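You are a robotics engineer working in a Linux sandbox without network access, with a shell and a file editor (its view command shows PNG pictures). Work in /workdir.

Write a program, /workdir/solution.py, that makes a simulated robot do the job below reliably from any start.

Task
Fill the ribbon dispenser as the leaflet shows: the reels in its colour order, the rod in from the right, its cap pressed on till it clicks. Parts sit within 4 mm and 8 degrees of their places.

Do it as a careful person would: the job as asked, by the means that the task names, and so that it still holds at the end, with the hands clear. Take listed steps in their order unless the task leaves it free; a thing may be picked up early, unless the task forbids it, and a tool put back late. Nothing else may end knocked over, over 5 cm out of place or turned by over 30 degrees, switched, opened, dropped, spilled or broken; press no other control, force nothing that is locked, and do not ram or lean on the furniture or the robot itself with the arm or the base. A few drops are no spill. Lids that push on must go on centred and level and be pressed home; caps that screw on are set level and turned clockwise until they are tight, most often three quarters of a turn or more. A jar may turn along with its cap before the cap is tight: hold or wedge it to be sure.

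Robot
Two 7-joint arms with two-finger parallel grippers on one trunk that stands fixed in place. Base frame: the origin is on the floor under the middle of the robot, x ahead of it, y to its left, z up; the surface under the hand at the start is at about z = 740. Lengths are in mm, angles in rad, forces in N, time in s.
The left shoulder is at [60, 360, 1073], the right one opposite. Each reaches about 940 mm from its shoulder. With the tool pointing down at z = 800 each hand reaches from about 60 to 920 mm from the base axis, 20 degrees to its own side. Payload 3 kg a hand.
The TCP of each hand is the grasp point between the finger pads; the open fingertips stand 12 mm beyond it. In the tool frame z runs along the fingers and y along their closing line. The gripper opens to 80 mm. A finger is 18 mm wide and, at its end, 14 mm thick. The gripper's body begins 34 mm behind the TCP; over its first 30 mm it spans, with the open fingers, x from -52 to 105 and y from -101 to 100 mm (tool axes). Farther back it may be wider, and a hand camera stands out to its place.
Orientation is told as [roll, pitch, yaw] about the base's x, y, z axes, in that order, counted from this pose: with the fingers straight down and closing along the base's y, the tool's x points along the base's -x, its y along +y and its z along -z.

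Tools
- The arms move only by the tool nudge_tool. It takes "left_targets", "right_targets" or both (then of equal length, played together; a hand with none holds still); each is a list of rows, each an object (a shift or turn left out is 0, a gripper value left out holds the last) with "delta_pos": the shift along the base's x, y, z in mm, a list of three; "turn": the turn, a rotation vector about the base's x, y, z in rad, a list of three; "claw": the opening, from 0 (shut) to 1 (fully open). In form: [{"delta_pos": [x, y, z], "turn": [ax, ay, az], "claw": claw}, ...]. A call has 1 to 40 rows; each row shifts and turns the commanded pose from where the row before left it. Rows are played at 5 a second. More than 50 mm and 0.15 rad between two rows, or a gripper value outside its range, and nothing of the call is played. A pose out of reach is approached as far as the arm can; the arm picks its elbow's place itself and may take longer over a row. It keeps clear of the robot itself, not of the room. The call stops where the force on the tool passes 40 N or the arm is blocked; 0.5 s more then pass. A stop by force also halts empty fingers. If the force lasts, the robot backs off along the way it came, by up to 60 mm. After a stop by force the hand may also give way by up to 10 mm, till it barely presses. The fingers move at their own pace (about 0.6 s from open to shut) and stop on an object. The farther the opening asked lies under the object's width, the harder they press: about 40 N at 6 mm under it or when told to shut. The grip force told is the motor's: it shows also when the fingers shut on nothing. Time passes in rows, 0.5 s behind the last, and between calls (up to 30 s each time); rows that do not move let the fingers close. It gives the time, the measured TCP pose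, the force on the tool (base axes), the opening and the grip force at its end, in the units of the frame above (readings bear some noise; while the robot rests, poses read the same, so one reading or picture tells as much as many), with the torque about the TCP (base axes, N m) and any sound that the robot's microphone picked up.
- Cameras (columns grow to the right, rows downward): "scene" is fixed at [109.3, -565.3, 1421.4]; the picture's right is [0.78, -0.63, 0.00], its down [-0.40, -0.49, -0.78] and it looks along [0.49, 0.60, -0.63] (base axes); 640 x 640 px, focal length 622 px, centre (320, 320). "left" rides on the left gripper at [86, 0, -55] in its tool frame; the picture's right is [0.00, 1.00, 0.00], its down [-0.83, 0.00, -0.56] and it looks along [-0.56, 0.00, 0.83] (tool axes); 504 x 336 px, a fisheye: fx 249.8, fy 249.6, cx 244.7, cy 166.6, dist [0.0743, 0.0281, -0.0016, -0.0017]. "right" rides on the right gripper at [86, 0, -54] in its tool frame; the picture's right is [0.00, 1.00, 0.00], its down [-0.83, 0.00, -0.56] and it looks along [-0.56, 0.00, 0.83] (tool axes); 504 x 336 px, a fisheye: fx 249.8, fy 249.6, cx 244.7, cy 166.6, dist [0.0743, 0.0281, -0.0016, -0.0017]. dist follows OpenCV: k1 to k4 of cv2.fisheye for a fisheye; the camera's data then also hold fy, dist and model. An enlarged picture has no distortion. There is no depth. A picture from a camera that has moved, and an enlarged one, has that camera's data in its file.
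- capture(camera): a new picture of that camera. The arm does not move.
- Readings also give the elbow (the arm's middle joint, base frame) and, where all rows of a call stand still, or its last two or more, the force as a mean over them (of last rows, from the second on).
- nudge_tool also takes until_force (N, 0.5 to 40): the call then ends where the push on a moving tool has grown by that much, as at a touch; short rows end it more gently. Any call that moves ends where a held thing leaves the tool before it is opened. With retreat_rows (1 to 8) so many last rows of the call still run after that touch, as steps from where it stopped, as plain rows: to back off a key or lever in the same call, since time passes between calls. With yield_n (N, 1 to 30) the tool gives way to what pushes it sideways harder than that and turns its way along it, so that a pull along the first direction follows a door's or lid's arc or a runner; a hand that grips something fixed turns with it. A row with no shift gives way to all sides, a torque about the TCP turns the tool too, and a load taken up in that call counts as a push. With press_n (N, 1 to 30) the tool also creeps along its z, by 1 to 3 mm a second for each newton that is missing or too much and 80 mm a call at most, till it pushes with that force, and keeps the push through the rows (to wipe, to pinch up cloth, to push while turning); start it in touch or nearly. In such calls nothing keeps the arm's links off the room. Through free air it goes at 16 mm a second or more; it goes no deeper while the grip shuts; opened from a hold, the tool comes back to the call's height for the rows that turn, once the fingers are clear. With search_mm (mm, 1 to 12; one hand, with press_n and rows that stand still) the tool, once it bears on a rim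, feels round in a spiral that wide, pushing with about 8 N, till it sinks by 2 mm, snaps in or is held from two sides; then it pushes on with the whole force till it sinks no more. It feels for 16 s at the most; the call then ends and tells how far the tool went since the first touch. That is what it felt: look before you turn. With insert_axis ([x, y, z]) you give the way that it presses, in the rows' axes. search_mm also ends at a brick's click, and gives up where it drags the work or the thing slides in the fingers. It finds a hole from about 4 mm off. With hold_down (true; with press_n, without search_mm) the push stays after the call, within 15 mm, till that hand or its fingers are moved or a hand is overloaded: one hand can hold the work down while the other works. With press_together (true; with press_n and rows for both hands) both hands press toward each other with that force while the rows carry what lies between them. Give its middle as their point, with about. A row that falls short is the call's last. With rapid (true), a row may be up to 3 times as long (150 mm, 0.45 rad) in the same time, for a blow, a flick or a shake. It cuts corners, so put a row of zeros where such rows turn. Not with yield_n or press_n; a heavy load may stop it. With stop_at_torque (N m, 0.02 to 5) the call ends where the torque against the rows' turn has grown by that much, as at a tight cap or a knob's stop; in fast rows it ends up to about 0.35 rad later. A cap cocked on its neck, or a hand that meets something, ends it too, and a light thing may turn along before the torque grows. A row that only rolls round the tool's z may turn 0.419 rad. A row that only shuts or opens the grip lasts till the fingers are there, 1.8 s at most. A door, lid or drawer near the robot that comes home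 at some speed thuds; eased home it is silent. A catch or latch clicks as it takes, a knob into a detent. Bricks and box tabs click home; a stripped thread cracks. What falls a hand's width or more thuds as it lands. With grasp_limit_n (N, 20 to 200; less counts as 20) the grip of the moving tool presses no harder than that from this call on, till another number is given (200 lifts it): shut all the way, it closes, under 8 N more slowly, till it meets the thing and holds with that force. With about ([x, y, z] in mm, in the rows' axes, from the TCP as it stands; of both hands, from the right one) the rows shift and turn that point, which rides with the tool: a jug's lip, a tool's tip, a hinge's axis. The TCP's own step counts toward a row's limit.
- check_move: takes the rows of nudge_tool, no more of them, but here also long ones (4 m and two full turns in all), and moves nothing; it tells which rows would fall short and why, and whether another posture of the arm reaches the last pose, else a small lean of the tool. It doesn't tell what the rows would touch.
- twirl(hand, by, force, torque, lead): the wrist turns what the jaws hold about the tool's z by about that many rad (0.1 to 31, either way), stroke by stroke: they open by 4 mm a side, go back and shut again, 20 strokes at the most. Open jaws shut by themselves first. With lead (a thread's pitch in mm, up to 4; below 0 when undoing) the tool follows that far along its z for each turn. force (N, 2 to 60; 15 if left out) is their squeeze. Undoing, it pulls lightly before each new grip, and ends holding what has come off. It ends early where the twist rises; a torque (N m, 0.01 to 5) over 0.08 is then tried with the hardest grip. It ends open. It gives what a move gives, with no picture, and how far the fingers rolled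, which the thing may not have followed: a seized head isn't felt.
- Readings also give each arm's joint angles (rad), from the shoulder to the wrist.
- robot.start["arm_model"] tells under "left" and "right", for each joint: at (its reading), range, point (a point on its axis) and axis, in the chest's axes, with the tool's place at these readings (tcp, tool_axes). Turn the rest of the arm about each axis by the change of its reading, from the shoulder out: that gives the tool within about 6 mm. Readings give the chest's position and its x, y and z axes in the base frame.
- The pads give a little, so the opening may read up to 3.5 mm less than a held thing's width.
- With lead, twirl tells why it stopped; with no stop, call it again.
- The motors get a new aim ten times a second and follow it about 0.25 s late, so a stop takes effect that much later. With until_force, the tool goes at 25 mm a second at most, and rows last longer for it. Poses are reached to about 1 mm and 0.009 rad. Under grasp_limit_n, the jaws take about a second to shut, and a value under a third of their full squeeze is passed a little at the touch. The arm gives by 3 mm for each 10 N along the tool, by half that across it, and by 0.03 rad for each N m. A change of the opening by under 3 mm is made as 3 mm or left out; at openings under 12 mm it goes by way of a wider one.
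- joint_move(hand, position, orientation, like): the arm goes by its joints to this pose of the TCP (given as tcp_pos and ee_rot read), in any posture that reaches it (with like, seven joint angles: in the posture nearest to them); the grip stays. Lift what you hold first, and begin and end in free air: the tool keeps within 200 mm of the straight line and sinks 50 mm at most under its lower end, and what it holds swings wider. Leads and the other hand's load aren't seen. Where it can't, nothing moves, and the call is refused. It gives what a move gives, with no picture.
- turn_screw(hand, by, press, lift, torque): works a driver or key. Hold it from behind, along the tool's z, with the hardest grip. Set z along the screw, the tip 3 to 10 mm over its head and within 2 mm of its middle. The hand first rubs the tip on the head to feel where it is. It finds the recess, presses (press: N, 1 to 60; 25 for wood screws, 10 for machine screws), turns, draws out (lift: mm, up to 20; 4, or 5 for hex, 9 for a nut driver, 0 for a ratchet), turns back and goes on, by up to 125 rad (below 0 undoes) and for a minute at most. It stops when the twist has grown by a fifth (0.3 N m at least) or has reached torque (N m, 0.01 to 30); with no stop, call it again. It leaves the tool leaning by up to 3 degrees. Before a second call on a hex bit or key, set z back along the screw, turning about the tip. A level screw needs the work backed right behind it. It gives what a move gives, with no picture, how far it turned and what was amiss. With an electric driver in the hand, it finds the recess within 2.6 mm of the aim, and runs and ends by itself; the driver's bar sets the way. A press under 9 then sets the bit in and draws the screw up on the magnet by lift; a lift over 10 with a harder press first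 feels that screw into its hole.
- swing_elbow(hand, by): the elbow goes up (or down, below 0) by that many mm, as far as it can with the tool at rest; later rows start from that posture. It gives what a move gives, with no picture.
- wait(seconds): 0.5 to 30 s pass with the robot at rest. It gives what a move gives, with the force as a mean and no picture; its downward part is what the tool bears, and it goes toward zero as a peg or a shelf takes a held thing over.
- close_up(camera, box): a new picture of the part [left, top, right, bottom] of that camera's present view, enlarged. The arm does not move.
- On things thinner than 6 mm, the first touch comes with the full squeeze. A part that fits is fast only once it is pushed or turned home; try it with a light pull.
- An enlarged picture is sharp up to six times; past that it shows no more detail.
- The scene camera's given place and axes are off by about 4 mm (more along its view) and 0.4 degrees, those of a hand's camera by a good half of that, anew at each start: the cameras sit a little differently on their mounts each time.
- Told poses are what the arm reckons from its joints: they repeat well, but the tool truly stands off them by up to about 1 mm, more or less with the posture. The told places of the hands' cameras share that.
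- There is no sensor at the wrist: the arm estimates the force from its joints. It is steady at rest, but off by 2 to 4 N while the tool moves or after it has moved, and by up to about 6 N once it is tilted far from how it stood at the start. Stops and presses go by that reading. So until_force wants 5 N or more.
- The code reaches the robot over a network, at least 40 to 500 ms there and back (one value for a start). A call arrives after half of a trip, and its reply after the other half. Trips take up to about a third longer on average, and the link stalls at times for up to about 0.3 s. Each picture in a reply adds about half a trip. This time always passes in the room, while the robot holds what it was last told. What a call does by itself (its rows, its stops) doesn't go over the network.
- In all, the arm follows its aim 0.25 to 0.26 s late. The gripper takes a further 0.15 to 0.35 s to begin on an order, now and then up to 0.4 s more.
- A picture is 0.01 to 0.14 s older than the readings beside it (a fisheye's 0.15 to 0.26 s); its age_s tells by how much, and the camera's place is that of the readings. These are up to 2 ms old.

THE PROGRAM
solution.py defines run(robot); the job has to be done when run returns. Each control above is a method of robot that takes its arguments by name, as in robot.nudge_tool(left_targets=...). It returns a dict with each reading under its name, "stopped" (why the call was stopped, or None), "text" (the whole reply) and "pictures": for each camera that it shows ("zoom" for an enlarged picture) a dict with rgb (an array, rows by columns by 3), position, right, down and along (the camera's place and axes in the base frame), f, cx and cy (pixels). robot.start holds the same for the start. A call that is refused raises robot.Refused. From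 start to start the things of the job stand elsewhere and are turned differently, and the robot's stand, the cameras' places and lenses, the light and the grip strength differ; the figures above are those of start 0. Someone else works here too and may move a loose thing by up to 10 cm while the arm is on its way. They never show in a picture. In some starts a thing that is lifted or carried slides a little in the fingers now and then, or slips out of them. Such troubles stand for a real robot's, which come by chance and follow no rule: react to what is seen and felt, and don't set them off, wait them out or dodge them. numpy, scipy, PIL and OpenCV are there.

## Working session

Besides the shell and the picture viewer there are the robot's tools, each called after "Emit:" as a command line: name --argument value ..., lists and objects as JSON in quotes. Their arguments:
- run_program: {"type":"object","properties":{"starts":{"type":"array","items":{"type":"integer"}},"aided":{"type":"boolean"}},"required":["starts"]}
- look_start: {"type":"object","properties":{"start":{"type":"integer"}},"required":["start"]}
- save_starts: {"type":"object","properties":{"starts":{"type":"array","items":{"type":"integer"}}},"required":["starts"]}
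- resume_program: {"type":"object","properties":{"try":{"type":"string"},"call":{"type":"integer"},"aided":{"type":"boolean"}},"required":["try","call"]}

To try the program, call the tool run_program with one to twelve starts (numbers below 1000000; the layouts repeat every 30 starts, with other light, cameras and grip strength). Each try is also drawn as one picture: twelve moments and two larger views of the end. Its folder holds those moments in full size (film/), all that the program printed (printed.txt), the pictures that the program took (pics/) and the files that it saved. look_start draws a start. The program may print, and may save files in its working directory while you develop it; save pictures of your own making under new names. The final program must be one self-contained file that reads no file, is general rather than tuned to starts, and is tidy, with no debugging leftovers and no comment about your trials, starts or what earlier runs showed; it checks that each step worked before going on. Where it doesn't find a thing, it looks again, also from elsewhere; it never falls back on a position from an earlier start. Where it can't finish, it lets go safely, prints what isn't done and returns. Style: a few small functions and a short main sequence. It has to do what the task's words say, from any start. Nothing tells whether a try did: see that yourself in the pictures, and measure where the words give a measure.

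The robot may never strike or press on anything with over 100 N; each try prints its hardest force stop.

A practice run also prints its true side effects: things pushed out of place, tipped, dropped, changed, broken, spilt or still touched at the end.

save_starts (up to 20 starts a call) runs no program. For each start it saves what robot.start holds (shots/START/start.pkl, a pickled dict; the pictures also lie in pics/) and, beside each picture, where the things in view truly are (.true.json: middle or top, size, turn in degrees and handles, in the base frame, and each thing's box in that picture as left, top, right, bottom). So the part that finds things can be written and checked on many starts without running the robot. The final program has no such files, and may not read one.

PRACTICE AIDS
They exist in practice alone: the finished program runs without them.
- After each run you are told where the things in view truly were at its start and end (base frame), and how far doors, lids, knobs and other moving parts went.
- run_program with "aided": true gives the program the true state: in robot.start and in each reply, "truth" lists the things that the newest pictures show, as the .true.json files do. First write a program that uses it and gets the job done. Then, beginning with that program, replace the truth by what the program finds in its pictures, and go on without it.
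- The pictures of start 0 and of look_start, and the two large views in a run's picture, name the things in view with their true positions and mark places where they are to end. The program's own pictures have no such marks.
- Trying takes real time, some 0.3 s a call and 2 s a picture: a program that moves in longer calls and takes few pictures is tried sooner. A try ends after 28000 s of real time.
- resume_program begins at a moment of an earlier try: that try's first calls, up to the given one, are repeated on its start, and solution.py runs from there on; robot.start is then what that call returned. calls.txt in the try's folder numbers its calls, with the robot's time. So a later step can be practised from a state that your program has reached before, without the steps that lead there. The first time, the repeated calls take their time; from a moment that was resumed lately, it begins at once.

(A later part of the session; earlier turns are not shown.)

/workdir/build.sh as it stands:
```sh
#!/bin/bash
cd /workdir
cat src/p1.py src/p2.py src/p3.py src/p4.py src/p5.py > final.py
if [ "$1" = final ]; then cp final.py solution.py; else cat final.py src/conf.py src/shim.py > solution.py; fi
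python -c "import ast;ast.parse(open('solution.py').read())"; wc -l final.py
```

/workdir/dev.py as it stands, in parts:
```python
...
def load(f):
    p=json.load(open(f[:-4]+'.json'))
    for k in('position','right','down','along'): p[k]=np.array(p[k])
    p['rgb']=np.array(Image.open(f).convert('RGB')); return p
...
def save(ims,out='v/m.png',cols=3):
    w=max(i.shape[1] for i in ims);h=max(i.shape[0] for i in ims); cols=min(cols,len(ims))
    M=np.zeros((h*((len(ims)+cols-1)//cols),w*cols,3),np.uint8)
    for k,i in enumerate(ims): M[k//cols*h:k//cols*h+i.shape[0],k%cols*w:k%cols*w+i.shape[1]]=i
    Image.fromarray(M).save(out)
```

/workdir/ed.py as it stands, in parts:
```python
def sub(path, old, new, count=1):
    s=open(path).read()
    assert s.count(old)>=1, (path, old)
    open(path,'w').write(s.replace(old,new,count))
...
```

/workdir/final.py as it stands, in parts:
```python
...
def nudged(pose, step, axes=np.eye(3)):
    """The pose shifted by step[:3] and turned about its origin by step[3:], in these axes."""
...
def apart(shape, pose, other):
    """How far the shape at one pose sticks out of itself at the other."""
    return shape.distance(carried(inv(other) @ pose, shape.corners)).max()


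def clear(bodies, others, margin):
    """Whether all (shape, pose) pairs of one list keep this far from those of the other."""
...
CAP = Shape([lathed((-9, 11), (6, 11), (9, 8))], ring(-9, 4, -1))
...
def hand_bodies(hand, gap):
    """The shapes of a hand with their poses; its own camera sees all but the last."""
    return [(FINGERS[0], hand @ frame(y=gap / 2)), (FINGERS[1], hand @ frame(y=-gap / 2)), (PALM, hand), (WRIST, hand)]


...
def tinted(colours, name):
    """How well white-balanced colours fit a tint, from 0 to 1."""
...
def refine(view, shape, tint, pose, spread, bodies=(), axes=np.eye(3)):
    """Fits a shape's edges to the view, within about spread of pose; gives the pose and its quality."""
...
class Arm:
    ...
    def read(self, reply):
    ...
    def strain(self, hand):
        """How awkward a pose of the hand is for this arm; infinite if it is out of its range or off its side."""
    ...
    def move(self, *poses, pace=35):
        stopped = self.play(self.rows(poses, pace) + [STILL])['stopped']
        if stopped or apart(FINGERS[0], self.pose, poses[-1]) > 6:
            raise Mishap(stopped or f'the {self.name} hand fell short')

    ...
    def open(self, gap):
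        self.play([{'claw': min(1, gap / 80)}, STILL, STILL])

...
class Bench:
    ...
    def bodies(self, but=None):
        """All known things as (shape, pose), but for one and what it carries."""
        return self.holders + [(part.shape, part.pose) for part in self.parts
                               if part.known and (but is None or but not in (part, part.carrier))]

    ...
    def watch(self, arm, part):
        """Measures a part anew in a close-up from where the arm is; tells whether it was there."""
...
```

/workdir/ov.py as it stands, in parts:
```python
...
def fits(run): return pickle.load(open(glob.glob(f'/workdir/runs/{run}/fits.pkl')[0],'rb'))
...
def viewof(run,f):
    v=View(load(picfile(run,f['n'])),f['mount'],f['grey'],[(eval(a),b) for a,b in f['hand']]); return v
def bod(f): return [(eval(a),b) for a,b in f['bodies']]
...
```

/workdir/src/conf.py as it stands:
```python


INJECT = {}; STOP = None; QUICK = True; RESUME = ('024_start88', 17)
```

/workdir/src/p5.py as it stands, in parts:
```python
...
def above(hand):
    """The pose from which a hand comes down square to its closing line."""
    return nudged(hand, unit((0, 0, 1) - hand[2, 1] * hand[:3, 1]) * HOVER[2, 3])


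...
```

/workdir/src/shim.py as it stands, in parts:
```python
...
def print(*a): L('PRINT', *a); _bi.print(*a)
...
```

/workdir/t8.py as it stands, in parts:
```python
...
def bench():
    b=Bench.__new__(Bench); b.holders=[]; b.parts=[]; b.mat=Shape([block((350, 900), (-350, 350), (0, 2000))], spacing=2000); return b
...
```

```bash
cd /workdir && cat src/p5.py
```

```text
# ---------------------------------------------------------------- taking and putting down

def hand_for(bench, part, pose, grip):
    """The hand's pose for a grip on the part at this pose, raised if it would touch the ground, and its opening."""
    hand, gaps = levelled(pose) @ grip, np.minimum(79, part.width(grip) + np.array((16, 11, 6)))
    hand = frame(z=max(0, 1.3 + bench.sunk(hand_bodies(hand, gaps[0])))) @ hand
    return hand, next((gap for gap in gaps if clear(hand_bodies(hand, gap)[:2], bench.bodies(part), 1)), gaps[-1])


def above(hand):
    """The pose from which a hand comes down square to its closing line."""
    return nudged(hand, unit((0, 0, 1) - hand[2, 1] * hand[:3, 1]) * HOVER[2, 3])


def has_room(bench, part, pose, grip, margin):
    hand, gap = hand_for(bench, part, pose, grip)
    bodies = hand_bodies(hand, gap) + hand_bodies(hand, part.width(grip))[:2]
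    return hand[2, 3] - (levelled(pose) @ grip)[2, 3] < 6.5 and clear(bodies, bench.bodies(part), margin)


def holds(bench, part, pose, grips, margins, goal=None):
    """The eight easiest (arm, turned pose, grip) that have room at the part's pose and that reach the goal."""
    options = cheapest((arm.strain(turned @ grip) + (0 if goal is None else arm.strain(goal @ grip)), arm, turned, grip)
                       for turned in levelled(pose) @ part.turns for arm in bench.arms for grip in grips)
    return islice((option for margin in margins for option in options if has_room(bench, part, *option[1:], margin)), 8)


def free_spots(bench, arm, part, grip, pose):
    """Poses on the mat, tilted like this one, where the arm can put the part; the nearest and easiest first."""
    places = block(np.arange(300, 900, 20), np.arange(-500, 500, 20), (MAT_HEIGHT,))
    lie = nudged(pose, -np.r_[pose[:2, 3], carried(pose, part.shape.corners)[:, 2].min()])
    turns = [frame(yaw=yaw) @ lie for yaw in range(0, 360, 30)]
    spots = [nudged(turn, place) for place in places[bench.mat.distance(places) < -35] for turn in turns]
    for spot, in cheapest((arm.strain(spot @ grip) + norm((spot - part.pose)[:2, 3]) / 80, spot) for spot in spots):
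        if (bench.mat.distance(carried(spot, part.shape.corners)).max() < -15
                and clear([(part.shape, spot)], bench.bodies(part), 20) and has_room(bench, part, spot, grip, 10)):
            yield spot


def ways(bench, part, goal, margins):
    """Holds on a part with where they take it: to the goal; else upright to a free spot; else there as it is."""
    for hold in holds(bench, part, part.pose, part.grips, margins, goal):
        yield *hold, goal
    for arm, pose, grip in holds(bench, part, part.pose, part.tips, margins):
        spots = islice(free_spots(bench, arm, part, grip, frame()), 300)
        for spot in islice((spot for spot in spots if any(holds(bench, part, spot, part.grips, margins, goal))), 2):
            yield arm, pose, grip, spot
    for arm, pose, grip in holds(bench, part, part.pose, list(part.pinches()), margins):
        spots = list(islice(free_spots(bench, arm, part, grip, pose), 40))
        roomy = (spot for spot in spots if any(holds(bench, part, spot, [*part.grips, *part.tips], (8,))))
        for spot in islice(chain(roomy, spots), 2):
            yield arm, pose, grip, spot


def plan(bench, part, goal):
    """The arm, the grip and the end of the first way that is within reach; if need be, one that grazes things."""
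    for arm, pose, grip, spot in chain(ways(bench, part, goal, (8, 1.5)), ways(bench, part, goal, (0, -1.5))):
        bench.use(arm)
        hand = hand_for(bench, part, pose, grip)[0]
        if arm.reaches(above(hand), hand, HOVER @ hand, HOVER @ spot @ grip, spot @ grip):
            part.place(pose)
            return arm, grip, spot
    part.place(part.pose, known=False)
    raise Mishap(f'there is no way to take the {part.name}')


def take(bench, arm, part, grip):
    """Looks at the part once more from above it, then feels down to it and grips it."""
    planned, gap = hand_for(bench, part, part.pose, grip)
    bench.travel(arm, above(planned))
    arm.open(gap)
    there = bench.watch(arm, part)
    hand = hand_for(bench, part, part.pose, grip)[0]
    if not there or apart(FINGERS[0], hand, planned) > 10:
        raise Mishap(f'the {part.name} has moved')
    arm.aim(above(hand))
    if arm.feel(hand, 5) > 3:
        raise Mishap(f'the fingers met something on the way to the {part.name}')
    arm.aim(hand)
    arm.play([{'claw': 0}] + 3 * [STILL])
    if not max(1.5, part.width(grip) - 6) < arm.gap < part.width(grip) + 1.5:
        arm.open(gap)
        raise Mishap(f'the fingers missed the {part.name}')
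    part.place(levelled(part.pose), arm)
    part.local[1, 3], arm.held, arm.held_gap = 0, part, arm.gap


def check_hold(bench, arm):
    """Measures how the part sits in the fingers now."""
    part, axes, fits = arm.held, arm.pose[:3, :3], []
    view = arm.look(carried(part.pose, part.shape.corners))
    for pitch in 0, 15, -15, 30, -30:
        start = nudged(part.pose, (0, 0, 0, 0, pitch, 0), axes)
        fits.append(refine(view, part.shape, part.tint, start, (4, .7, 4, 1, 6, 1), bench.bodies(part), axes))
        if fits[-1][1] > .65:
            break
    pose, quality = max(fits, key=lambda fit: fit[1])
    if quality < .38:
        raise Mishap(f'the {part.name} does not sit in the fingers as it should')
    part.correct(pose)


def release(arm, pose, carrier=None):
    """Opens the fingers, leaving the part at this pose, and lifts them clear."""
    part, arm.held = arm.held, None
    part.place(pose, carrier)
    arm.open(arm.gap + 11)
    arm.move(HOVER @ arm.pose)


def put_down(bench, arm, spot):
    part, raised = arm.held, frame(z=20)
    bench.travel(arm, raised @ spot @ inv(part.local))
    check_hold(bench, arm)
    hand = spot @ inv(part.local)
    if bench.sunk(hand_bodies(hand, arm.gap)) > 5 or arm.strain(hand) == np.inf:
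        raise Mishap(f'the {part.name} has turned in the fingers')
    arm.move(raised @ hand)
    arm.feel(frame(z=-5) @ hand, 1.5, 6)
    release(arm, spot)


# ---------------------------------------------------------------- putting in

def follow_box(bench, arm):
    """Measures the box with this arm's camera; tells how far it has moved since it was last seen."""
    box, last = bench.box, bench.box.pose
    if not bench.watch(arm, box):
        fits = bench.likenesses(arm.look(), box, 50, 150)
        if not fits:
            raise Mishap('the dispenser is not where it was seen')
        box.place(fits[0][0])
    return apart(BOX, box.pose, last)


def hold_at(bench, arm, place):
    """Carries the part to a place in the box's frame, and measures the box and the part there."""
    for _ in range(3):
        bench.travel(arm, bench.box.pose @ place @ inv(arm.held.local))
        if follow_box(bench, arm) < 8:
            return check_hold(bench, arm)
    raise Mishap('the dispenser does not stay in its place')


def lower_in(bench, arm, seat):
    """Lowers a divider or a reel as far as the fingers have room, and lets go."""
    part = arm.held
    bench.travel(arm, bench.box.pose @ frame(x=-85) @ HOVER @ seat @ inv(part.local))  # Not over the other parts.
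    for _ in range(3):
        hold_at(bench, arm, HOVER @ seat)
        hand = bench.box.pose @ seat @ inv(part.local)
        arm.aim(HOVER @ hand, part.local[:3, 3])
        for _ in range(30):
            if not clear(hand_bodies(hand, arm.gap + 11), bench.bodies(part), 1.5):
                hand = frame(z=1) @ hand
        if arm.feel(hand, 2.5) < 3:
            release(arm, bench.box.pose @ seat, bench.box)
            return arm.move(frame(y=-35) @ arm.pose)  # Seen edge-on, its depth would hardly show.
    raise Mishap(f'the {part.name} does not go in')


def back_out(bench, arm):
    """Draws a held rod or cap outward till it is off the axle."""
    for _ in range(10 * (arm.held in (bench.rod, bench.cap))):
        local = inv(bench.box.pose) @ arm.held.pose
        x, y, z = carried(local, arm.held.shape.points).T
        if ((np.hypot(x, z - AXLE) < 8) & (abs(y) < WALL + 20)).any():
            arm.feel(nudged(arm.pose, 20 * np.sign(local[1, 3]) * bench.box.pose[:3, 1]), 4, 20)


def watch_rod(bench, watcher, offset):
    """Measures the held rod's slope from the side; offset is what the two arms' frames differ by."""
    rod, pose = bench.rod, inv(offset) @ bench.rod.pose
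    view = watcher.look(carried(pose, ROD.corners))
    pose, quality = refine(view, ROD, 'wood', pose, (.2, .5, .7, 2, .1, .1), bench.bodies(rod), bench.box.pose[:3, :3])
    if quality > LIKELY:
        rod.correct(offset @ pose)


def thread_in(bench, arm, seat):
    """Pushes the rod in bit by bit while the other hand's camera watches it and the box, which a jam would shift."""
    rod, box, watcher = arm.held, bench.box, bench.other(arm)
    seen, short, jams = box.pose, 185, 0
    bench.travel(arm, seen @ seat @ frame(y=-short) @ inv(rod.local))
    bench.travel(watcher, seen @ frame(-140, -30, 125, tilt=-30))
    check_hold(bench, arm)
    if follow_box(bench, watcher) > 8:
        raise Mishap('the dispenser has moved')
    offset = seen @ inv(box.pose)
    while short > -1:
        if short > 60:
            watch_rod(bench, watcher, offset)
        goal = offset @ box.pose @ seat
        arm.aim(goal @ frame(y=-short) @ inv(rod.local), carried(rod.local, (0, min(171, short), 0)))
        short = max(-1, short - 14.5)
        stuck = arm.feel(goal @ frame(y=-short) @ inv(rod.local), 3, 10) > 3
        if follow_box(bench, watcher) > 4 or stuck:
            short, jams = 8 - (inv(offset @ box.pose @ seat) @ rod.pose)[1, 3], jams + 1
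        if jams > 3:
            raise Mishap('the rod does not go in')
    release(arm, box.pose @ seat, box)


def squeeze(bench, step):
    """Moves both hands along the rod toward each other."""
    shift = step / 3 * bench.box.pose[:3, 1]
    reply = bench.robot.nudge_tool(**{arm.name + '_targets': 3 * [{'delta_pos': (-arm.side * shift).tolist()}] + [STILL]
                                      for arm in bench.arms})
    for arm in bench.arms:
        arm.read(reply)


def press_on(bench, arm, seat):
    """Presses the cap onto the rod's tip till it clicks, while the other hand holds the rod's head."""
    cap, box, backer, before = arm.held, bench.box, bench.other(arm), seat @ frame(y=20)
    hold_at(bench, arm, frame(-80, 20) @ before)  # Round the box, not over it.
    bench.travel(arm, box.pose @ before @ inv(cap.local))
    take(bench, backer, bench.rod, ROD_GRIP)
    try:
        for _ in range(3):
            follow_box(bench, arm)
            check_hold(bench, arm)
            arm.aim(box.pose @ before @ inv(cap.local), cap.local[:3, 3])
            idle, arm.clicked = arm.force, False
            arm.feel(box.pose @ seat @ frame(y=-8) @ inv(cap.local), 1.2)
            for _ in range(20):
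                if not arm.clicked and (arm.force - idle) @ box.pose[:3, 1] < 28:
                    squeeze(bench, 1.5)
            for _ in range(20):
                if (arm.force - idle) @ box.pose[:3, 1] > 4:
                    squeeze(bench, -1.5)
            if arm.clicked:
                cap.fast = True
                return release(arm, box.pose @ seat, box)
            arm.feel(box.pose @ before @ inv(cap.local), 3, 15)
    finally:
        if backer.held:
            release(backer, bench.rod.pose, box)
    raise Mishap('the cap does not click')


# ---------------------------------------------------------------- the job

def let_go(bench, arm):
    """Puts a held part down on a free spot of the mat, or failing that right under the hand."""
    part = arm.held
    try:
        back_out(bench, arm)
        for spot in islice(free_spots(bench, arm, part, inv(part.local), part.pose), 1):
            put_down(bench, arm, spot)
    except Mishap as mishap:
        print('While putting down:', mishap)
    if arm.held:
        arm.feel(frame(z=TABLE_HEIGHT - arm.pose[2, 3]) @ arm.pose, 3, 6)
        release(arm, part.pose)


def persist(bench, tries, step):
    """Repeats a step, with emptied hands, till it goes through without a mishap."""
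    for left in reversed(range(tries)):
        try:
            return step()
        except (Mishap, bench.robot.Refused) as mishap:
            print('Mishap:', mishap)
            for arm in bench.arms:
                with suppress(Mishap, bench.robot.Refused):
                    if arm.held:
                        let_go(bench, arm)
            if not left:
                raise Mishap(mishap)


def seated(bench, part, seat):
    """Looks for a part that has been handled, in doubt from all round; tells whether it is in its seat."""
    def misfit():
        error = inv(bench.box.pose @ seat) @ part.pose
        return abs(np.r_[error[:3, 3] / (7, 5, 5), error[(0, 2), 1] / .2]).max()

    if part.carrier:
        bench.locate(bench.box)
    bench.locate(part)
    if 1 < misfit() < 2.5:
        bench.find_fallen(part)
    return misfit() < 1


def fit(bench, part, seat, put_in):
    """Brings a part to its seat in the box, first tipping it over or shifting it if it lies badly for that."""
    for _ in range(5):
        if part.handled and (part.fast or seated(bench, part, seat)):
            return part.place(bench.box.pose @ seat, bench.box)
        part.handled = True
        goal = bench.box.pose @ seat
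        arm, grip, spot = plan(bench, part, goal)
        if spot is goal and part is bench.rod:  # With the rod before its hole, this hand will not see the box.
            bench.travel(arm, HOVER @ goal @ grip)
            follow_box(bench, arm)
        take(bench, arm, part, grip)
        back_out(bench, arm)
        if spot is goal:
            put_in(bench, arm, seat)
        else:
            put_down(bench, arm, spot)
    raise Mishap(f'the {part.name} does not come to its place')


def run(robot):
    bench, left = Bench(robot), ['everything']
    try:
        order = persist(bench, 3, lambda: survey(bench))
        dividers = sorted(bench.dividers, key=lambda divider: norm(divider.middle - bench.box.middle))
        jobs = [(divider, frame(-.5, y, 29.5), lower_in) for divider, y in zip(dividers, SLOTS)]
        jobs += [(bench.reels[colour], frame(y=y, z=AXLE), lower_in) for colour, y in zip(order, BAYS)]
        jobs += [(bench.rod, frame(y=-WALL - 9, z=AXLE), thread_in), (bench.cap, frame(y=WALL + 9, z=AXLE), press_on)]
        left = [job[0].name for job in jobs]
        for job in jobs:
            persist(bench, 6, lambda: fit(bench, *job))
            left.pop(0)
        print('The dispenser is filled:', ', '.join(order))
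    except Mishap:
        print('Not done:', ', '.join(left))
    for arm in bench.arms:
        with suppress(Mishap, robot.Refused):
            arm.go_home()
```

```bash
cd /workdir && cat src/shim.py; cat ov.py; cat ed.py; ls runs/026_start88 runs/026_start88/pics | head -80
```

```text
# ======================= dev shim
import sys as _sys, time as _time, os as _os, pickle as _pk, builtins as _bi, traceback as _tb
np.set_printoptions(precision=1, suppress=True, linewidth=250)
_log = open('log.txt', 'w', buffering=1); _st = dict(t=0, truth=[], n=0, pic=0, bench=None); _t0 = _time.time()
def L(*a): _bi.print('[%d t%.0f cpu%.0f]' % (_st['n'], _st['t'], _time.process_time()), *a, file=_log)
def print(*a): L('PRINT', *a); _bi.print(*a)
_moves = []; _rng = np.random.default_rng(int(_time.time() * 1e6) % 2**31)
class _R:
    def __init__(s, r): s.r = r; s.start = r.start; s.Refused = r.Refused
    def __getattr__(s, k):
        def f(**kw):
            b = _st['bench']
            if k == 'nudge_tool' and b and _st.get('travel'):
                for arm in b.arms:
                    p = arm.held; key = arm.name + '_targets'
                    if p and key in kw and not getattr(p, 'dropped', 0) and len(kw[key]) > 5 and _rng.random() < INJECT.get(p.name.split()[-1] + ('' if p.name[-4:] != 'reel' or arm.gap < 30 else 'flat'), 0):
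                        p.dropped = 1; rows = kw[key]; i = _rng.integers(0, len(rows) - 3)
                        r = s.r.nudge_tool(**{key: rows[:i] + [dict(rows[i], claw=min(1, (arm.gap + 8) / 80))] + rows[i + 1:i + 3]}); _st['n'] += 1
                        L('INJECT', p.name, 'row', i, 'of', len(rows), 'hand in box frame', carried(inv(b.box.pose), r[arm.name + '_tcp_pos']), [l for l in r['text'].split('\n') if 'heard' in l])
                        kw = {key: [{'claw': 0}] + 4 * [STILL]}
            r = getattr(s.r, k)(**kw); _st['n'] += 1; _st['t'] = r.get('t', _st['t'])
            for h in ('left', 'right'):
                if k == 'nudge_tool' and h + '_targets' in kw: _moves.append((_st['n'], h, kw[h + '_targets'], r[h + '_tcp_pos'], r[h + '_ee_rot'], r['stopped'], 'until_force' in kw, r[h + '_contact_force'], r[h + '_finger_gap'], r[h + '_elbow'], r[h + '_joint angles']))
            if k == 'joint_move': L('untwist', kw['hand'], [m[10] for m in _moves if m[1] == kw['hand']][-1], r[kw['hand'] + '_joint angles'], r['stopped'])
            if r.get('truth'): _st['truth'] = r['truth']
            if k in ('capture', 'close_up'): _st['pic'] = _st['n']
            x = [l for l in r['text'].split('\n') if any(w in l for w in ('heard', 'stopped', 'reach', 'short')) and 'every row is in reach' not in l]
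            if x: L(k, [a for a in kw if 'targets' in a], ' | '.join(y[:110] for y in x), *[(h, r.get(h + '_tcp_pos'), r.get(h + '_contact_force'), r.get(h + '_finger_gap')) for h in ('left', 'right') if h + '_targets' in kw])
            return r
        return f
_NM = {BOX: 'ribbon dispenser', LEAFLET: 'ribbon dispenser leaflet', ROD: 'wooden rod', CAP: 'end cap', DIVIDER: 'divider', REEL: 'ribbon reel'}
def _err(shape, pose):
    c = carried(pose, shape.middle); T = [t for t in _st['truth'] if t['name'] == _NM[shape]]
    if not T: return ''
    t = min(T, key=lambda t: norm(c - t['centre'])); return 'err %s (y%s t%s)' % (c - t['centre'], t['yaw'], t['tilt'])
_fits = []; _refine = refine; _saved = []
def refine(view, shape, tint, pose, spread, bodies=(), axes=np.eye(3)):
    p, q = _refine(view, shape, tint, pose, spread, bodies, axes); _fits.append((view, shape, tint, pose, p, q, spread, list(bodies), axes)); return p, q
def _report(tag):
    if not _fits: return
    view, shape, tint, p0, p, q, spread, bodies, axes = max(_fits, key=lambda f: f[5]); n = getattr(view, 'n', 0)
    L(tag, 'pic', n, _NM[shape].split()[-1], tint, 'q', ' '.join('%.2f' % f[5] for f in _fits[:1] + sorted(_fits[1:], key=lambda f: -f[5])[:3]), 'at', figures(p), 'moved %.1f' % apart(shape, p, p0), _err(shape, p))
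    names = {id(v): k for k, v in globals().items() if isinstance(v, Shape)}; names.update({id(f): 'FINGERS[%d]' % k for k, f in enumerate(FINGERS)})
    _saved.append(dict(tag=tag, n=n, shape=names[id(shape)], tint=tint, p0=_fits[0][3], p=p, q=q, spread=_fits[0][6], axes=axes, mount=inv(view.told) @ view.camera, grey=view.grey0,
                       bodies=[(names[id(a)], b) for a, b in bodies], hand=[(names[id(a)], b) for a, b in view.bodies], truth=_st['truth']))
    _fits.clear()
_look = Arm.look
def _look2(s, *a):
    _report('fit'); v = _look(s, *a); v.n = _st['pic']; v.grey0 = s.grey; return v
Arm.look = _look2
def _wrap(owner, name, before=None, after=None):
    f = owner[name] if isinstance(owner, dict) else getattr(owner, name)
    def g(*a, **k):
        if before: before(*a)
        try: r = f(*a, **k)
        except Mishap as m:
            _report(name); L('MISHAP in', name, m); raise
        if after: after(r, *a)
        return r
    owner.__setitem__(name, g) if isinstance(owner, dict) else setattr(owner, name, g)
G = globals()
_wrap(Bench, 'watch', after=lambda r, b, arm, part: _report('watch ' + arm.name + (' ok' if r else ' FAIL')))
_wrap(Bench, 'likenesses', after=lambda r, b, v, part, *a: (_report('search') if len(a) < 2 or a[1] > 30 else None))
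_wrap(Bench, 'find_fallen', after=lambda r, b, part: (_fits.clear(), L('FALLEN', r, figures(inv(b.box.pose) @ part.pose), _err(part.shape, part.pose))))
_tumbles = tumbles; _cases = []
def tumbles(views, bodies, mat, shape, tint, near):
    names = {id(v): k for k, v in globals().items() if isinstance(v, Shape)}; names.update({id(f): 'FINGERS[%d]' % k for k, f in enumerate(FINGERS)})
    _cases.append(dict(views=[dict(n=v.n, mount=inv(v.told) @ v.camera, grey=v.grey0, hand=[(names[id(a)], b) for a, b in v.bodies]) for v in views], bodies=[(names[id(a)], b) for a, b in bodies], shape=names[id(shape)], tint=tint, near=near, mat=mat.corners, truth=_st['truth']))
    _pk.dump(_cases, open('cases.pkl', 'wb'))
    return _tumbles(views, bodies, mat, shape, tint, near)
_wrap(Bench, 'locate', before=lambda b, part, *a: L('locate', part.name))
_wrap(Bench, '__init__', after=lambda r, b, *a: _st.update(bench=b))
_wrap(G, 'check_hold', after=lambda r, b, arm: (_report('hold'), L('  grip', figures(inv(arm.held.local)), 'gap', arm.gap)))
_wrap(G, 'calibrate', after=lambda r, b, arm: (_report('fit'), L('mount', arm.name, figures(arm.mount), 'grey', arm.grey, 'box', figures(b.box.pose))))
_wrap(G, 'read_order', after=lambda r, b: L('order', r))
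_wrap(G, 'mat_in', after=lambda r, v: L('mat', r.corners[::2, :2].tolist()))
def _names():
    names = {id(v): k for k, v in globals().items() if isinstance(v, Shape)}; return names
_states = []
def _state(b, part, goal):
    _states.append(dict(n=_st['n'], parts=[(p.pose, p.known, p.carrier is b.box) for p in b.parts], part=b.parts.index(part), goal=goal, mat=b.mat.corners,
        holders=[(_names()[id(a)], p) for a, p in b.holders], arms=[(a.pose, a.home, a.gap) for a in b.arms]))
    _pk.dump(_states, open('states.pkl', 'wb'))
_wrap(G, 'plan', before=_state, after=lambda r, b, part, goal: L('PLAN', part.name, r[0].name, 'hand', figures(hand_for(b, part, part.pose, r[1])[0]), 'to', figures(r[2] @ r[1]), 'final' if r[2] is goal else 'regrasp', 'w %.0f' % part.width(r[1])))
_wrap(G, 'take', after=lambda r, b, arm, part, grip: L('took', part.name, 'gap', arm.gap, figures(arm.pose)))
_wrap(G, 'release', before=lambda arm, *a: (_report('fit'), L('release', figures(arm.pose), 'F', arm.force)))
_wrap(G, 'fit', after=lambda r, b, part, seat, f: L('SEATED', part.name, figures(part.local), 'apart %.1f' % apart(part.shape, part.local, seat)))
_wrap(G, 'squeeze', after=lambda r, b, step: L('squeeze', step, *[(a.pose[:3, 3], a.force) for a in b.arms]))
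_wrap(Arm, 'aim', after=lambda r, arm, hand, point=(0, 0, 0): L('  aim', carried(arm.pose, point) - carried(hand, point), figures(inv(hand) @ arm.pose)[3:]))
_wrap(Arm, 'feel', after=lambda r, arm, hand, *a: L('  feel left %.1f' % r, (arm.pose - hand)[:3, 3], 'F', arm.force))
_travel = Bench.travel
def _travel2(*a):
    _st['travel'] = 1
    try: return _travel(*a)
    finally: _st['travel'] = 0
Bench.travel = _travel2
_fit0 = fit
def fit(bench, part, *a):
    if STOP and STOP in part.name: raise KeyboardInterrupt
    try: return _fit0(bench, part, *a)
    except Mishap as m:
        if 'cannot be found' in str(m) and QUICK: raise KeyboardInterrupt
        raise
_wrap(G, 'watch_rod', after=lambda r, *a: _report('rod'))
def _resume(robot):
    import re
    name, k = RESUME; st = _pk.load(open(f'/workdir/runs/{name}/states.pkl', 'rb'))[k]
    robot.start = dict(robot.start, pictures={h: robot.capture(camera=h)['pictures'][h] for h in ('left', 'right')})
    b = Bench(robot)
    for p, (pose, known, inbox) in zip(b.parts, st['parts']): p.place(pose, b.box if inbox else None, known)
    b.mat = Shape([st['mat']], spacing=2000); b.holders = [(eval(a), p) for a, p in st['holders']]
    text = open(f'/workdir/runs/{name}/log.txt').read()
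    for a, (pose, home, gap) in zip(b.arms, st['arms']):
        m = re.search(r'mount %s \[(.*?)\] grey \[(.*?)\]' % a.name, text)
        a.home, a.mount, a.grey = home, frame(*map(float, m[1].split())), np.array(m[2].split(), float)
    b.active = max(b.arms, key=lambda a: norm(a.pose - a.home))
    part = b.parts[st['part']]; part.handled = True
    step = {b.rod: thread_in, b.cap: press_on}.get(part, lower_in); seat = inv(b.box.pose) @ st['goal']
    persist(b, 2, lambda: fit(b, part, seat, step))
_run = _resume if globals().get('RESUME') else run
def run(robot):
    try: _run(_R(robot))
    except KeyboardInterrupt: pass
    except BaseException:
        L(_tb.format_exc()); raise
    finally:
        L('END real %.0f' % (_time.time() - _t0)); _pk.dump(_moves, open('moves.pkl', 'wb')); _pk.dump(_saved, open('fits.pkl', 'wb'))
"""ov.py RUN n n n ... : overlays of logged fits"""
import sys,pickle,glob,json
from dev import save,load
exec(open('/workdir/final.py').read())
np.set_printoptions(precision=2,suppress=True,linewidth=200)
def fits(run): return pickle.load(open(glob.glob(f'/workdir/runs/{run}/fits.pkl')[0],'rb'))
def picfile(run,n):
    d=glob.glob(f'/workdir/runs/{run}')[0]
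    calls=[int(l.split()[0]) for l in open(d+'/calls.txt') if l.split()[-1] in('capture','close_up')]
    files=sorted((f for f in glob.glob(d+'/pics/*.png') if '/000_' not in f),key=lambda f:int(f.split('/')[-1].split('_')[0]))
    return files[calls.index(n)]
def viewof(run,f):
    v=View(load(picfile(run,f['n'])),f['mount'],f['grey'],[(eval(a),b) for a,b in f['hand']]); return v
def bod(f): return [(eval(a),b) for a,b in f['bodies']]
def draw(view,shape,pose,bodies=(),k=1,tint='white'):
    im=cv2.resize(view.lens['rgb'],None,fx=k,fy=k,interpolation=cv2.INTER_CUBIC)
    e=Edges(view,shape,tint,pose,bodies)
    for u,o in zip((e.pixels+.5)*k-.5,e.outline): cv2.circle(im,tuple((u*16).astype(int)),16,(0,255,0) if o else (255,0,255),-1,cv2.LINE_AA,4)
    return im
if __name__=='__main__':
    run=sys.argv[1]; F=fits(run); ims=[]
    for n in map(int,sys.argv[2:]):
        ff=[f for f in F if f['n']==n]
        if not ff: ims.append(load(picfile(run,n))['rgb']); continue
        f=ff[-1]; im=draw(viewof(run,f),eval(f['shape']),f['p'],bod(f))
        cv2.putText(im,'%d %s %.2f'%(n,f['shape'],f['q']),(4,16),0,.55,(255,0,0),2); ims.append(im)
    save(ims,'/workdir/v/m.png',3)
def sub(path, old, new, count=1):
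    s=open(path).read()
    assert s.count(old)>=1, (path, old)
    open(path,'w').write(s.replace(old,new,count))
def cut(path, start, end, new):
    s=open(path).read(); a=s.index(start); b=s.index(end,a) if end else len(s)
    open(path,'w').write(s[:a]+new+s[b:])
runs/026_start88:
calls.txt
film
film.png
fits.pkl
log.txt
moves.pkl
pics
printed.txt
solution.py
states.pkl

runs/026_start88/pics:
653_zoom.json
653_zoom.png
654_left.json
654_left.png
655_right.json
655_right.png
656_zoom.json
656_zoom.png
660_zoom.json
660_zoom.png
672_zoom.json
672_zoom.png
677_zoom.json
677_zoom.png
681_zoom.json
681_zoom.png
682_zoom.json
682_zoom.png
685_zoom.json
685_zoom.png
689_zoom.json
689_zoom.png
```

```bash
cd /workdir && cat runs/026_start88/calls.txt | tail -42; python - <<'E'
from dev import save,load
import cv2
ims=[load(f'runs/026_start88/pics/{n}_zoom.png')['rgb'] for n in (677,681,682,685,689)]
save(ims,'/workdir/v/m.png',3)
E
```

```text
593 969.5 s capture
594 971.8 s nudge_tool
595 976.0 s joint_move
596 976.1 s check_move
597 980.3 s nudge_tool
598 980.4 s close_up
599 980.5 s capture
600 980.7 s capture
601 980.9 s close_up
602 982.1 s check_move
603 984.7 s nudge_tool
604 986.3 s nudge_tool
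605 986.5 s close_up
606 987.8 s nudge_tool
607 989.0 s nudge_tool
608 990.2 s nudge_tool
609 991.4 s nudge_tool
610 994.6 s nudge_tool
611 995.8 s nudge_tool
612 997.0 s nudge_tool
613 998.2 s nudge_tool
614 999.5 s nudge_tool
615 1001.2 s nudge_tool
616 1003.3 s nudge_tool
617 1003.4 s close_up
618 1004.7 s nudge_tool
619 1008.1 s nudge_tool
620 1009.7 s nudge_tool
621 1011.1 s nudge_tool
622 1011.2 s close_up
623 1012.9 s check_move
624 1017.5 s nudge_tool
625 1019.1 s nudge_tool
626 1019.2 s close_up
627 1019.4 s close_up
628 1019.7 s check_move
629 1024.3 s nudge_tool
630 1024.4 s close_up
631 1026.0 s check_move
632 1030.7 s nudge_tool
633 1031.9 s nudge_tool
634 1032.0 s close_up
```

View /workdir/v/m.png

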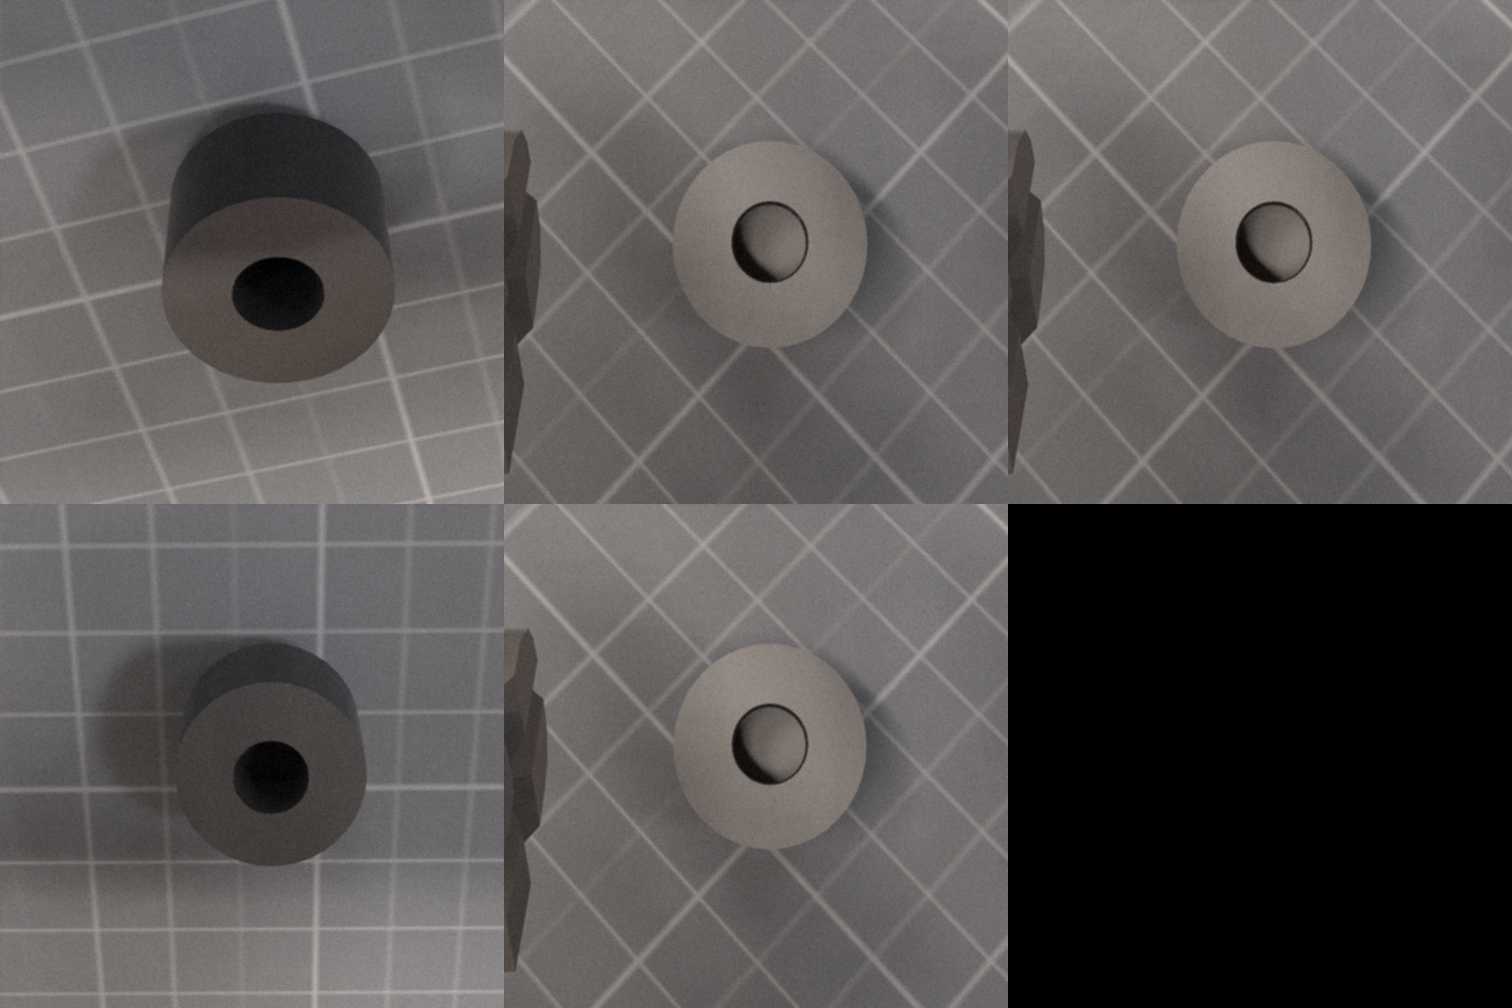

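```bash
cd /workdir && cat > t30.py <<'E'
import sys,glob,pickle
exec(open('ov.py').read().split("if __name__")[0])
from dev import load
def picfile(run,n):
    d=glob.glob(f'/workdir/runs/{run}')[0]
    calls=[int(l.split()[0]) for l in open(d+'/calls.txt') if l.split()[-1] in('capture','close_up')]
    files=sorted((f for f in glob.glob(d+'/pics/*.png') if '/000_' not in f),key=lambda f:int(f.split('/')[-1].split('_')[0]))
    if run.startswith('026'): return files[[c for c in calls if c>598].index(n+598)]
    return files[calls.index(n)]
old=filled
def mk(credit):
    def f(inner,outer,name):
        if name=='black':
            dark=(1 - inner.mean(-1) / (outer.mean(-1) + .01)) / .25
            return np.maximum(np.clip(dark,0,1), np.clip(-dark*2,0,credit)*tinted(inner,'grey'))
        return tinted(inner,name)
    return f
runs=['026_start88']+[d.split('/')[-1] for d in sorted(glob.glob('runs/022_*')+glob.glob('runs/024_*'))]
for run in runs:
    for f in fits(run):
        if f['shape']!='CAP': continue
        v=viewof(run,f); out=[]
        T=[t for t in f['truth'] if t['name']=='end cap']
        for g in (old,mk(.6),mk(.75)):
            filled=g
            p,q=refine(v,CAP,'black',f['p0'],f['spread'],bod(f),f['axes'])
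            if g is old: p0=p
            out.append('%.2f d%.1f'%(q,apart(CAP,p,p0)))
        print(run,f['n'],f['tag'],'%.2f'%f['q'],*out,sep=' | ')
E
timeout 550 python t30.py > /tmp/t30.txt; awk -F'|' '{split($6,a," "); split($5,b," "); d=substr(a[2],2)+0; if (d>0.3 || a[1]-b[1]>0.06 || b[1]-a[1]>0.03) print}' /tmp/t30.txt; wc -l /tmp/t30.txt
```

```text
026_start88 | 19 | hold | 0.85 | 0.12 d0.0 | 0.14 d5.3 | 0.11 d4.3
026_start88 | 24 | watch left ok | 0.88 | 0.42 d0.0 | 0.50 d5.2 | 0.54 d5.3
026_start88 | 29 | watch left FAIL | 0.22 | 0.03 d0.0 | 0.49 d0.9 | 0.57 d1.3
026_start88 | 32 | watch left ok | 0.77 | 0.22 d0.0 | 0.42 d1.0 | 0.50 d3.0
022_start13 | 54 | search | 0.72 | 0.28 d0.0 | 0.28 d2.3 | 0.27 d2.3
022_start13 | 526 | hold | 0.74 | 0.74 d0.0 | 0.80 d0.0 | 0.81 d0.1
022_start15 | 56 | search | 0.58 | 0.43 d0.0 | 0.59 d0.6 | 0.56 d1.7
022_start18 | 56 | search | 0.63 | 0.48 d0.0 | 0.54 d0.4 | 0.54 d0.2
022_start18 | 533 | watch left ok | 0.73 | 0.73 d0.0 | 0.79 d0.1 | 0.79 d0.0
022_start18 | 554 | hold | 0.72 | 0.72 d0.0 | 0.79 d0.1 | 0.80 d0.1
022_start2 | 529 | hold | 0.71 | 0.71 d0.0 | 0.79 d0.1 | 0.80 d0.1
022_start20 | 565 | hold | 0.75 | 0.75 d0.0 | 0.82 d0.1 | 0.83 d0.1
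022_start23 | 543 | hold | 0.72 | 0.72 d0.0 | 0.79 d0.1 | 0.81 d0.1
022_start26 | 56 | search | 0.66 | 0.56 d0.0 | 0.62 d0.7 | 0.62 d1.0
022_start26 | 542 | hold | 0.76 | 0.76 d0.0 | 0.83 d0.1 | 0.84 d0.1
022_start27 | 526 | hold | 0.70 | 0.70 d0.0 | 0.77 d0.1 | 0.78 d0.1
022_start28 | 54 | search | 0.57 | 0.36 d0.0 | 0.57 d2.8 | 0.62 d2.8
022_start28 | 521 | watch left ok | 0.90 | 0.90 d0.0 | 0.88 d0.4 | 0.87 d0.1
022_start28 | 527 | watch left ok | 0.88 | 0.88 d0.0 | 0.90 d0.4 | 0.89 d0.1
022_start29 | 582 | hold | 0.68 | 0.68 d0.0 | 0.75 d0.0 | 0.76 d0.0
024_start60 | 618 | hold | 0.76 | 0.76 d0.0 | 0.83 d0.1 | 0.84 d0.1
024_start61 | 627 | watch left FAIL | 0.48 | 0.43 d0.0 | 0.45 d1.7 | 0.46 d6.5
024_start61 | 630 | watch left ok | 0.84 | 0.43 d0.0 | 0.51 d13.4 | 0.49 d12.9
024_start64 | 625 | fit | 0.61 | 0.16 d0.0 | 0.20 d5.7 | 0.21 d5.8
024_start64 | 646 | watch right ok | 0.74 | 0.43 d0.0 | 0.29 d4.3 | 0.45 d1.1
024_start69 | 56 | search | 0.69 | 0.50 d0.0 | 0.54 d0.9 | 0.56 d1.4
024_start69 | 575 | search | 0.43 | 0.31 d0.0 | 0.28 d3.1 | 0.32 d0.0
024_start69 | 578 | watch left FAIL | 0.60 | 0.24 d0.0 | 0.37 d7.4 | 0.32 d13.7
024_start69 | 581 | watch left FAIL | 0.47 | 0.30 d0.0 | 0.30 d4.8 | 0.29 d8.1
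024_start69 | 587 | watch left FAIL | 0.49 | 0.46 d0.0 | 0.51 d0.6 | 0.52 d0.7
024_start72 | 109 | watch right ok | 0.94 | 0.46 d0.0 | 0.38 d13.2 | 0.35 d20.2
024_start72 | 662 | hold | 0.62 | 0.61 d0.0 | 0.70 d0.1 | 0.69 d0.1
024_start78 | 104 | watch right ok | 0.91 | 0.56 d0.0 | 0.52 d0.4 | 0.54 d0.3
024_start78 | 566 | watch left ok | 0.71 | 0.70 d0.0 | 0.87 d0.1 | 0.90 d0.0
024_start78 | 604 | search | 0.89 | 0.51 d0.0 | 0.52 d1.3 | 0.51 d0.1
024_start78 | 626 | hold | 0.85 | 0.85 d0.0 | 0.84 d0.6 | 0.85 d0.0
024_start86 | 56 | search | 0.65 | 0.56 d0.0 | 0.61 d0.6 | 0.61 d0.9
024_start86 | 697 | watch left ok | 0.87 | 0.50 d0.0 | 0.48 d1.1 | 0.54 d1.9
024_start88 | 54 | search | 0.49 | 0.43 d0.0 | 0.59 d0.5 | 0.60 d0.5
024_start88 | 108 | watch right ok | 0.89 | 0.04 d0.0 | 0.74 d15.9 | 0.35 d16.7
207 /tmp/t30.txt
```

```bash
cd /workdir && sed -i 's/if c>598/if c>=598/' t30.py && sed "s/^runs=.*/runs=['026_start88']/" t30.py > /tmp/t30b.py && cp /tmp/t30b.py t30b.py && python t30b.py; grep -n "pic 108" runs/024_start88/log.txt; python ov.py 024_start88 108
```

```text
026_start88 | 3 | watch left ok | 0.80 | 0.80 d0.0 | 0.81 d0.1 | 0.80 d0.0
026_start88 | 7 | watch left ok | 0.90 | 0.90 d0.0 | 0.90 d0.0 | 0.90 d0.0
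026_start88 | 19 | hold | 0.85 | 0.85 d0.0 | 0.85 d0.0 | 0.85 d0.0
026_start88 | 24 | watch left ok | 0.88 | 0.88 d0.0 | 0.88 d0.1 | 0.88 d0.1
026_start88 | 28 | watch left FAIL | 0.03 | 0.03 d0.0 | 0.49 d0.9 | 0.57 d1.3
026_start88 | 29 | watch left FAIL | 0.22 | 0.22 d0.0 | 0.42 d1.0 | 0.50 d3.0
026_start88 | 32 | watch left ok | 0.77 | 0.77 d0.0 | 0.77 d0.1 | 0.77 d0.1
026_start88 | 36 | watch left FAIL | 0.20 | 0.20 d0.0 | 0.45 d4.2 | 0.48 d5.9
63:[108 t172 cpu20] watch right ok pic 108 cap black q 0.04 0.89 0.80 0.42 at [385.3 -35.2 757.5 -15.6  -0.2  90. ] moved 1.8 err [ 0.3 -0.2  0.5] (y-76.0 t0)
```

```bash
cd /workdir && cat > e4.py <<'E'
from ed import *
sub('src/p5.py', """    there = bench.watch(arm, part)
    hand = hand_for""", """    there = bench.watch(arm, part)
    for aside in 75, -75:  # From one side a glint may hide it.
        hand = nudged(above(planned), np.r_[aside * planned[:2, 1], 35])
        if not there and arm.strain(hand) < np.inf and clear(hand_bodies(hand, gap), bench.bodies(), 15):
            arm.move(hand)
            there = bench.watch(arm, part)
    hand = hand_for""")
E
python e4.py && ./build.sh
```

```text
1225 final.py
```

Emit:
resume_program --try "024_start88" --call 598 --aided true

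```text
start 88: the program crashed; ended at 1033 s after 38 calls; force stops 0; side effects: none; picture: runs/027_start88/film.png
truly, at the start (base frame, mm): divider middle [385.0, 155.0, 771.0], turned -90.0 degrees; divider middle [385.0, 113.0, 771.0], turned -90.0 degrees; divider middle [385.0, 71.0, 771.0], turned -90.0 degrees; divider middle [385.0, 29.0, 771.0], turned -90.0 degrees; ribbon reel middle [546.0, -394.0, 758.0], turned 139.0 degrees; ribbon reel middle [556.0, 23.0, 758.0], turned 140.0 degrees; ribbon reel middle [492.0, 200.0, 758.0], turned 136.0 degrees; ribbon reel middle [585.0, -295.0, 758.0], turned -90.0 degrees; ribbon reel middle [616.0, 168.0, 758.0], turned 28.0 degrees; wooden rod middle [385.0, -323.0, 764.0], turned -86.0 degrees; end cap middle [385.0, -35.0, 757.0], turned -76.0 degrees; ribbon dispenser leaflet middle [772.0, -118.0, 873.0], turned -81.0 degrees; ribbon dispenser middle [510.0, -125.0, 775.0], turned -90.0 degrees; ribbon dispenser board middle [470.0, -125.0, 752.0], turned -90.0 degrees
truly, at the end (base frame, mm): divider middle [511.0, -165.0, 777.0], turned -90.0 degrees; divider middle [512.0, -138.0, 777.0], turned -90.0 degrees; divider middle [511.0, -110.0, 777.0], turned -90.0 degrees; divider middle [511.0, -83.0, 777.0], turned -90.0 degrees; ribbon reel middle [512.0, -70.0, 782.0], turned 0.0 degrees; ribbon reel middle [510.0, -97.0, 782.0], turned 1.0 degrees; ribbon reel middle [512.0, -124.0, 782.0], turned -180.0 degrees; ribbon reel middle [510.0, -152.0, 782.0], turned -179.0 degrees; ribbon reel middle [511.0, -179.0, 782.0], turned 180.0 degrees; wooden rod middle [511.0, -127.0, 781.0], turned -73.0 degrees; end cap middle [461.0, 19.0, 757.0], turned -28.0 degrees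; ribbon dispenser middle [511.0, -124.0, 775.0], turned -90.0 degrees; ribbon dispenser board middle [470.0, -125.0, 752.0], turned -90.0 degrees; ribbon dispenser leaflet middle [772.0, -118.0, 873.0], turned -81.0 degrees
Mishap: the cap has moved
Mishap: the cap has moved
Traceback (most recent call last):
  File "solution.py", line 1163, in persist
    return step()
  File "solution.py", line 1349, in <lambda>
    persist(b, 2, lambda: fit(b, part, seat, step))
                          ~~~^^^^^^^^^^^^^^^^^^^^^
  File "solution.py", line 1330, in fit
    try: return _fit0(bench, part, *a)
                ~~~~~^^^^^^^^^^^^^^^^^
  File "solution.py", line 1285, in g
    try: r = f(*a, **k)
             ~^^^^^^^^^
  File "solution.py", line 1199, in fit
    take(bench, arm, part, grip)
    ~~~~^^^^^^^^^^^^^^^^^^^^^^^^
  File "solution.py", line 1285, in g
    try: r = f(*a, **k)
             ~^^^^^^^^^
  File "solution.py", line 976, in take
    raise Mishap(f'the {part.name} has moved')
<run_path>.Mishap: the cap has moved

During handling of the above exception, another exception occurred:

Traceback (most recent call last):
  File "solution.py", line 1352, in run
    try: _run(_R(robot))
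         ~~~~^^^^^^^^^^^
  File "solution.py", line 1349, in _resume
    persist(b, 2, lambda: fit(b, part, seat, step))
    ~~~~~~~^^^^^^^^^^^^^^^^^^^^^^^^^^^^^^^^^^^^^^^^
  File "solution.py", line 1171, in persist
    raise Mishap(mishap)
<run_path>.Mishap: the cap has moved
```

```bash
cd /workdir && grep -v "^ \+File\|^    " runs/027_start88/log.txt | sed -n 12,50p | cut -c1-200; python - <<'E'
from dev import save,load
import glob
fs=sorted(glob.glob('runs/027_start88/pics/*_zoom.png'))[-6:]
print(fs)
save([load(f)['rgb'] for f in fs],'/workdir/v/m.png',3)
E
```

```text
[15 t1001 cpu2]   feel left 6.5 [-0.5 -0.6  6.5] F [ 0.  -0.1  0.5]
[15 t1001 cpu2] release [459.2  19.2 763.3 -15.4   0.3  -0.1] F [ 0.  -0.1  0.5]
[17 t1004 cpu2] locate cap
[18 t1004 cpu2] watch left ok pic 18 cap black q 0.87 at [459.6  19.2 758.4  59.7  -0.1 -90.3] moved 1.4 err [-1.4  0.2  1.4] (y-28.0 t180)
[19 t1004 cpu3] PLAN cap left hand [463.9  23.5 768.4  44.8  55.   -0. ] to [551.3  95.  765.   30.  -35.    0. ] regrasp w 22
[22 t1012 cpu4] watch left FAIL pic 22 cap black q 0.21 at [ 457.9   18.3  763.7  -35.7    8.6 -100.8] moved 7.7 err [-3.1 -0.7  6.7] (y-28.0 t180)
[24 t1014 cpu4] watch left FAIL pic 24 cap black q 0.00 at [459.6  19.2 758.4 -45.2  -0.  -90. ] moved 0.0 err [-1.4  0.2  1.4] (y-28.0 t180)
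[26 t1016 cpu4] watch left FAIL pic 26 cap black q 0.45 at [459.2  19.3 758.1 -45.2  -1.6 -89.9] moved 0.7 err [-1.8  0.3  1.1] (y-28.0 t180)
[26 t1016 cpu4] MISHAP in take the cap has moved
[26 t1016 cpu4] MISHAP in fit the cap has moved
[26 t1016 cpu4] PRINT Mishap: the cap has moved
[26 t1016 cpu4] locate cap
[27 t1016 cpu4] watch left FAIL pic 27 cap black q 0.45 at [459.3  19.3 758.3 -45.2   0.3 -90.2] moved 0.4 err [-1.7  0.3  1.3] (y-28.0 t180)
[30 t1021 cpu4] watch left ok pic 30 cap black q 0.76 at [459.2  19.3 759.1 -46.6  -0.2 -89.6] moved 0.8 err [-1.8  0.3  2.1] (y-28.0 t180)
[31 t1021 cpu5] PLAN cap left hand [463.4  23.5 769.1  44.8  55.   -0. ] to [551.3  95.  765.   30.  -35.    0. ] regrasp w 22
[34 t1029 cpu5] watch left FAIL pic 34 cap black q 0.12 at [459.7  17.5 762.3 -45.6  -7.4 -96.3] moved 4.9 err [-1.3 -1.5  5.3] (y-28.0 t180)
[36 t1031 cpu6] watch left FAIL pic 36 cap black q 0.00 at [459.2  19.3 759.1 -45.2  -0.  -90. ] moved 0.0 err [-1.8  0.3  2.1] (y-28.0 t180)
[38 t1033 cpu6] watch left FAIL pic 38 cap black q 0.45 at [459.3  19.2 759.  -45.2   0.6 -90.3] moved 0.3 err [-1.7  0.2  2. ] (y-28.0 t180)
[38 t1033 cpu6] MISHAP in take the cap has moved
[38 t1033 cpu6] MISHAP in fit the cap has moved
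[38 t1033 cpu6] PRINT Mishap: the cap has moved
[38 t1033 cpu6] Traceback (most recent call last):
<run_path>.Mishap: the cap has moved

During handling of the above exception, another exception occurred:

Traceback (most recent call last):
<run_path>.Mishap: the cap has moved

[38 t1033 cpu6] END real 46
['runs/027_start88/pics/679_zoom.png', 'runs/027_start88/pics/680_zoom.png', 'runs/027_start88/pics/683_zoom.png', 'runs/027_start88/pics/687_zoom.png', 'runs/027_start88/pics/689_zoom.png', 'runs/027_start88/pics/692_zoom.png']
```

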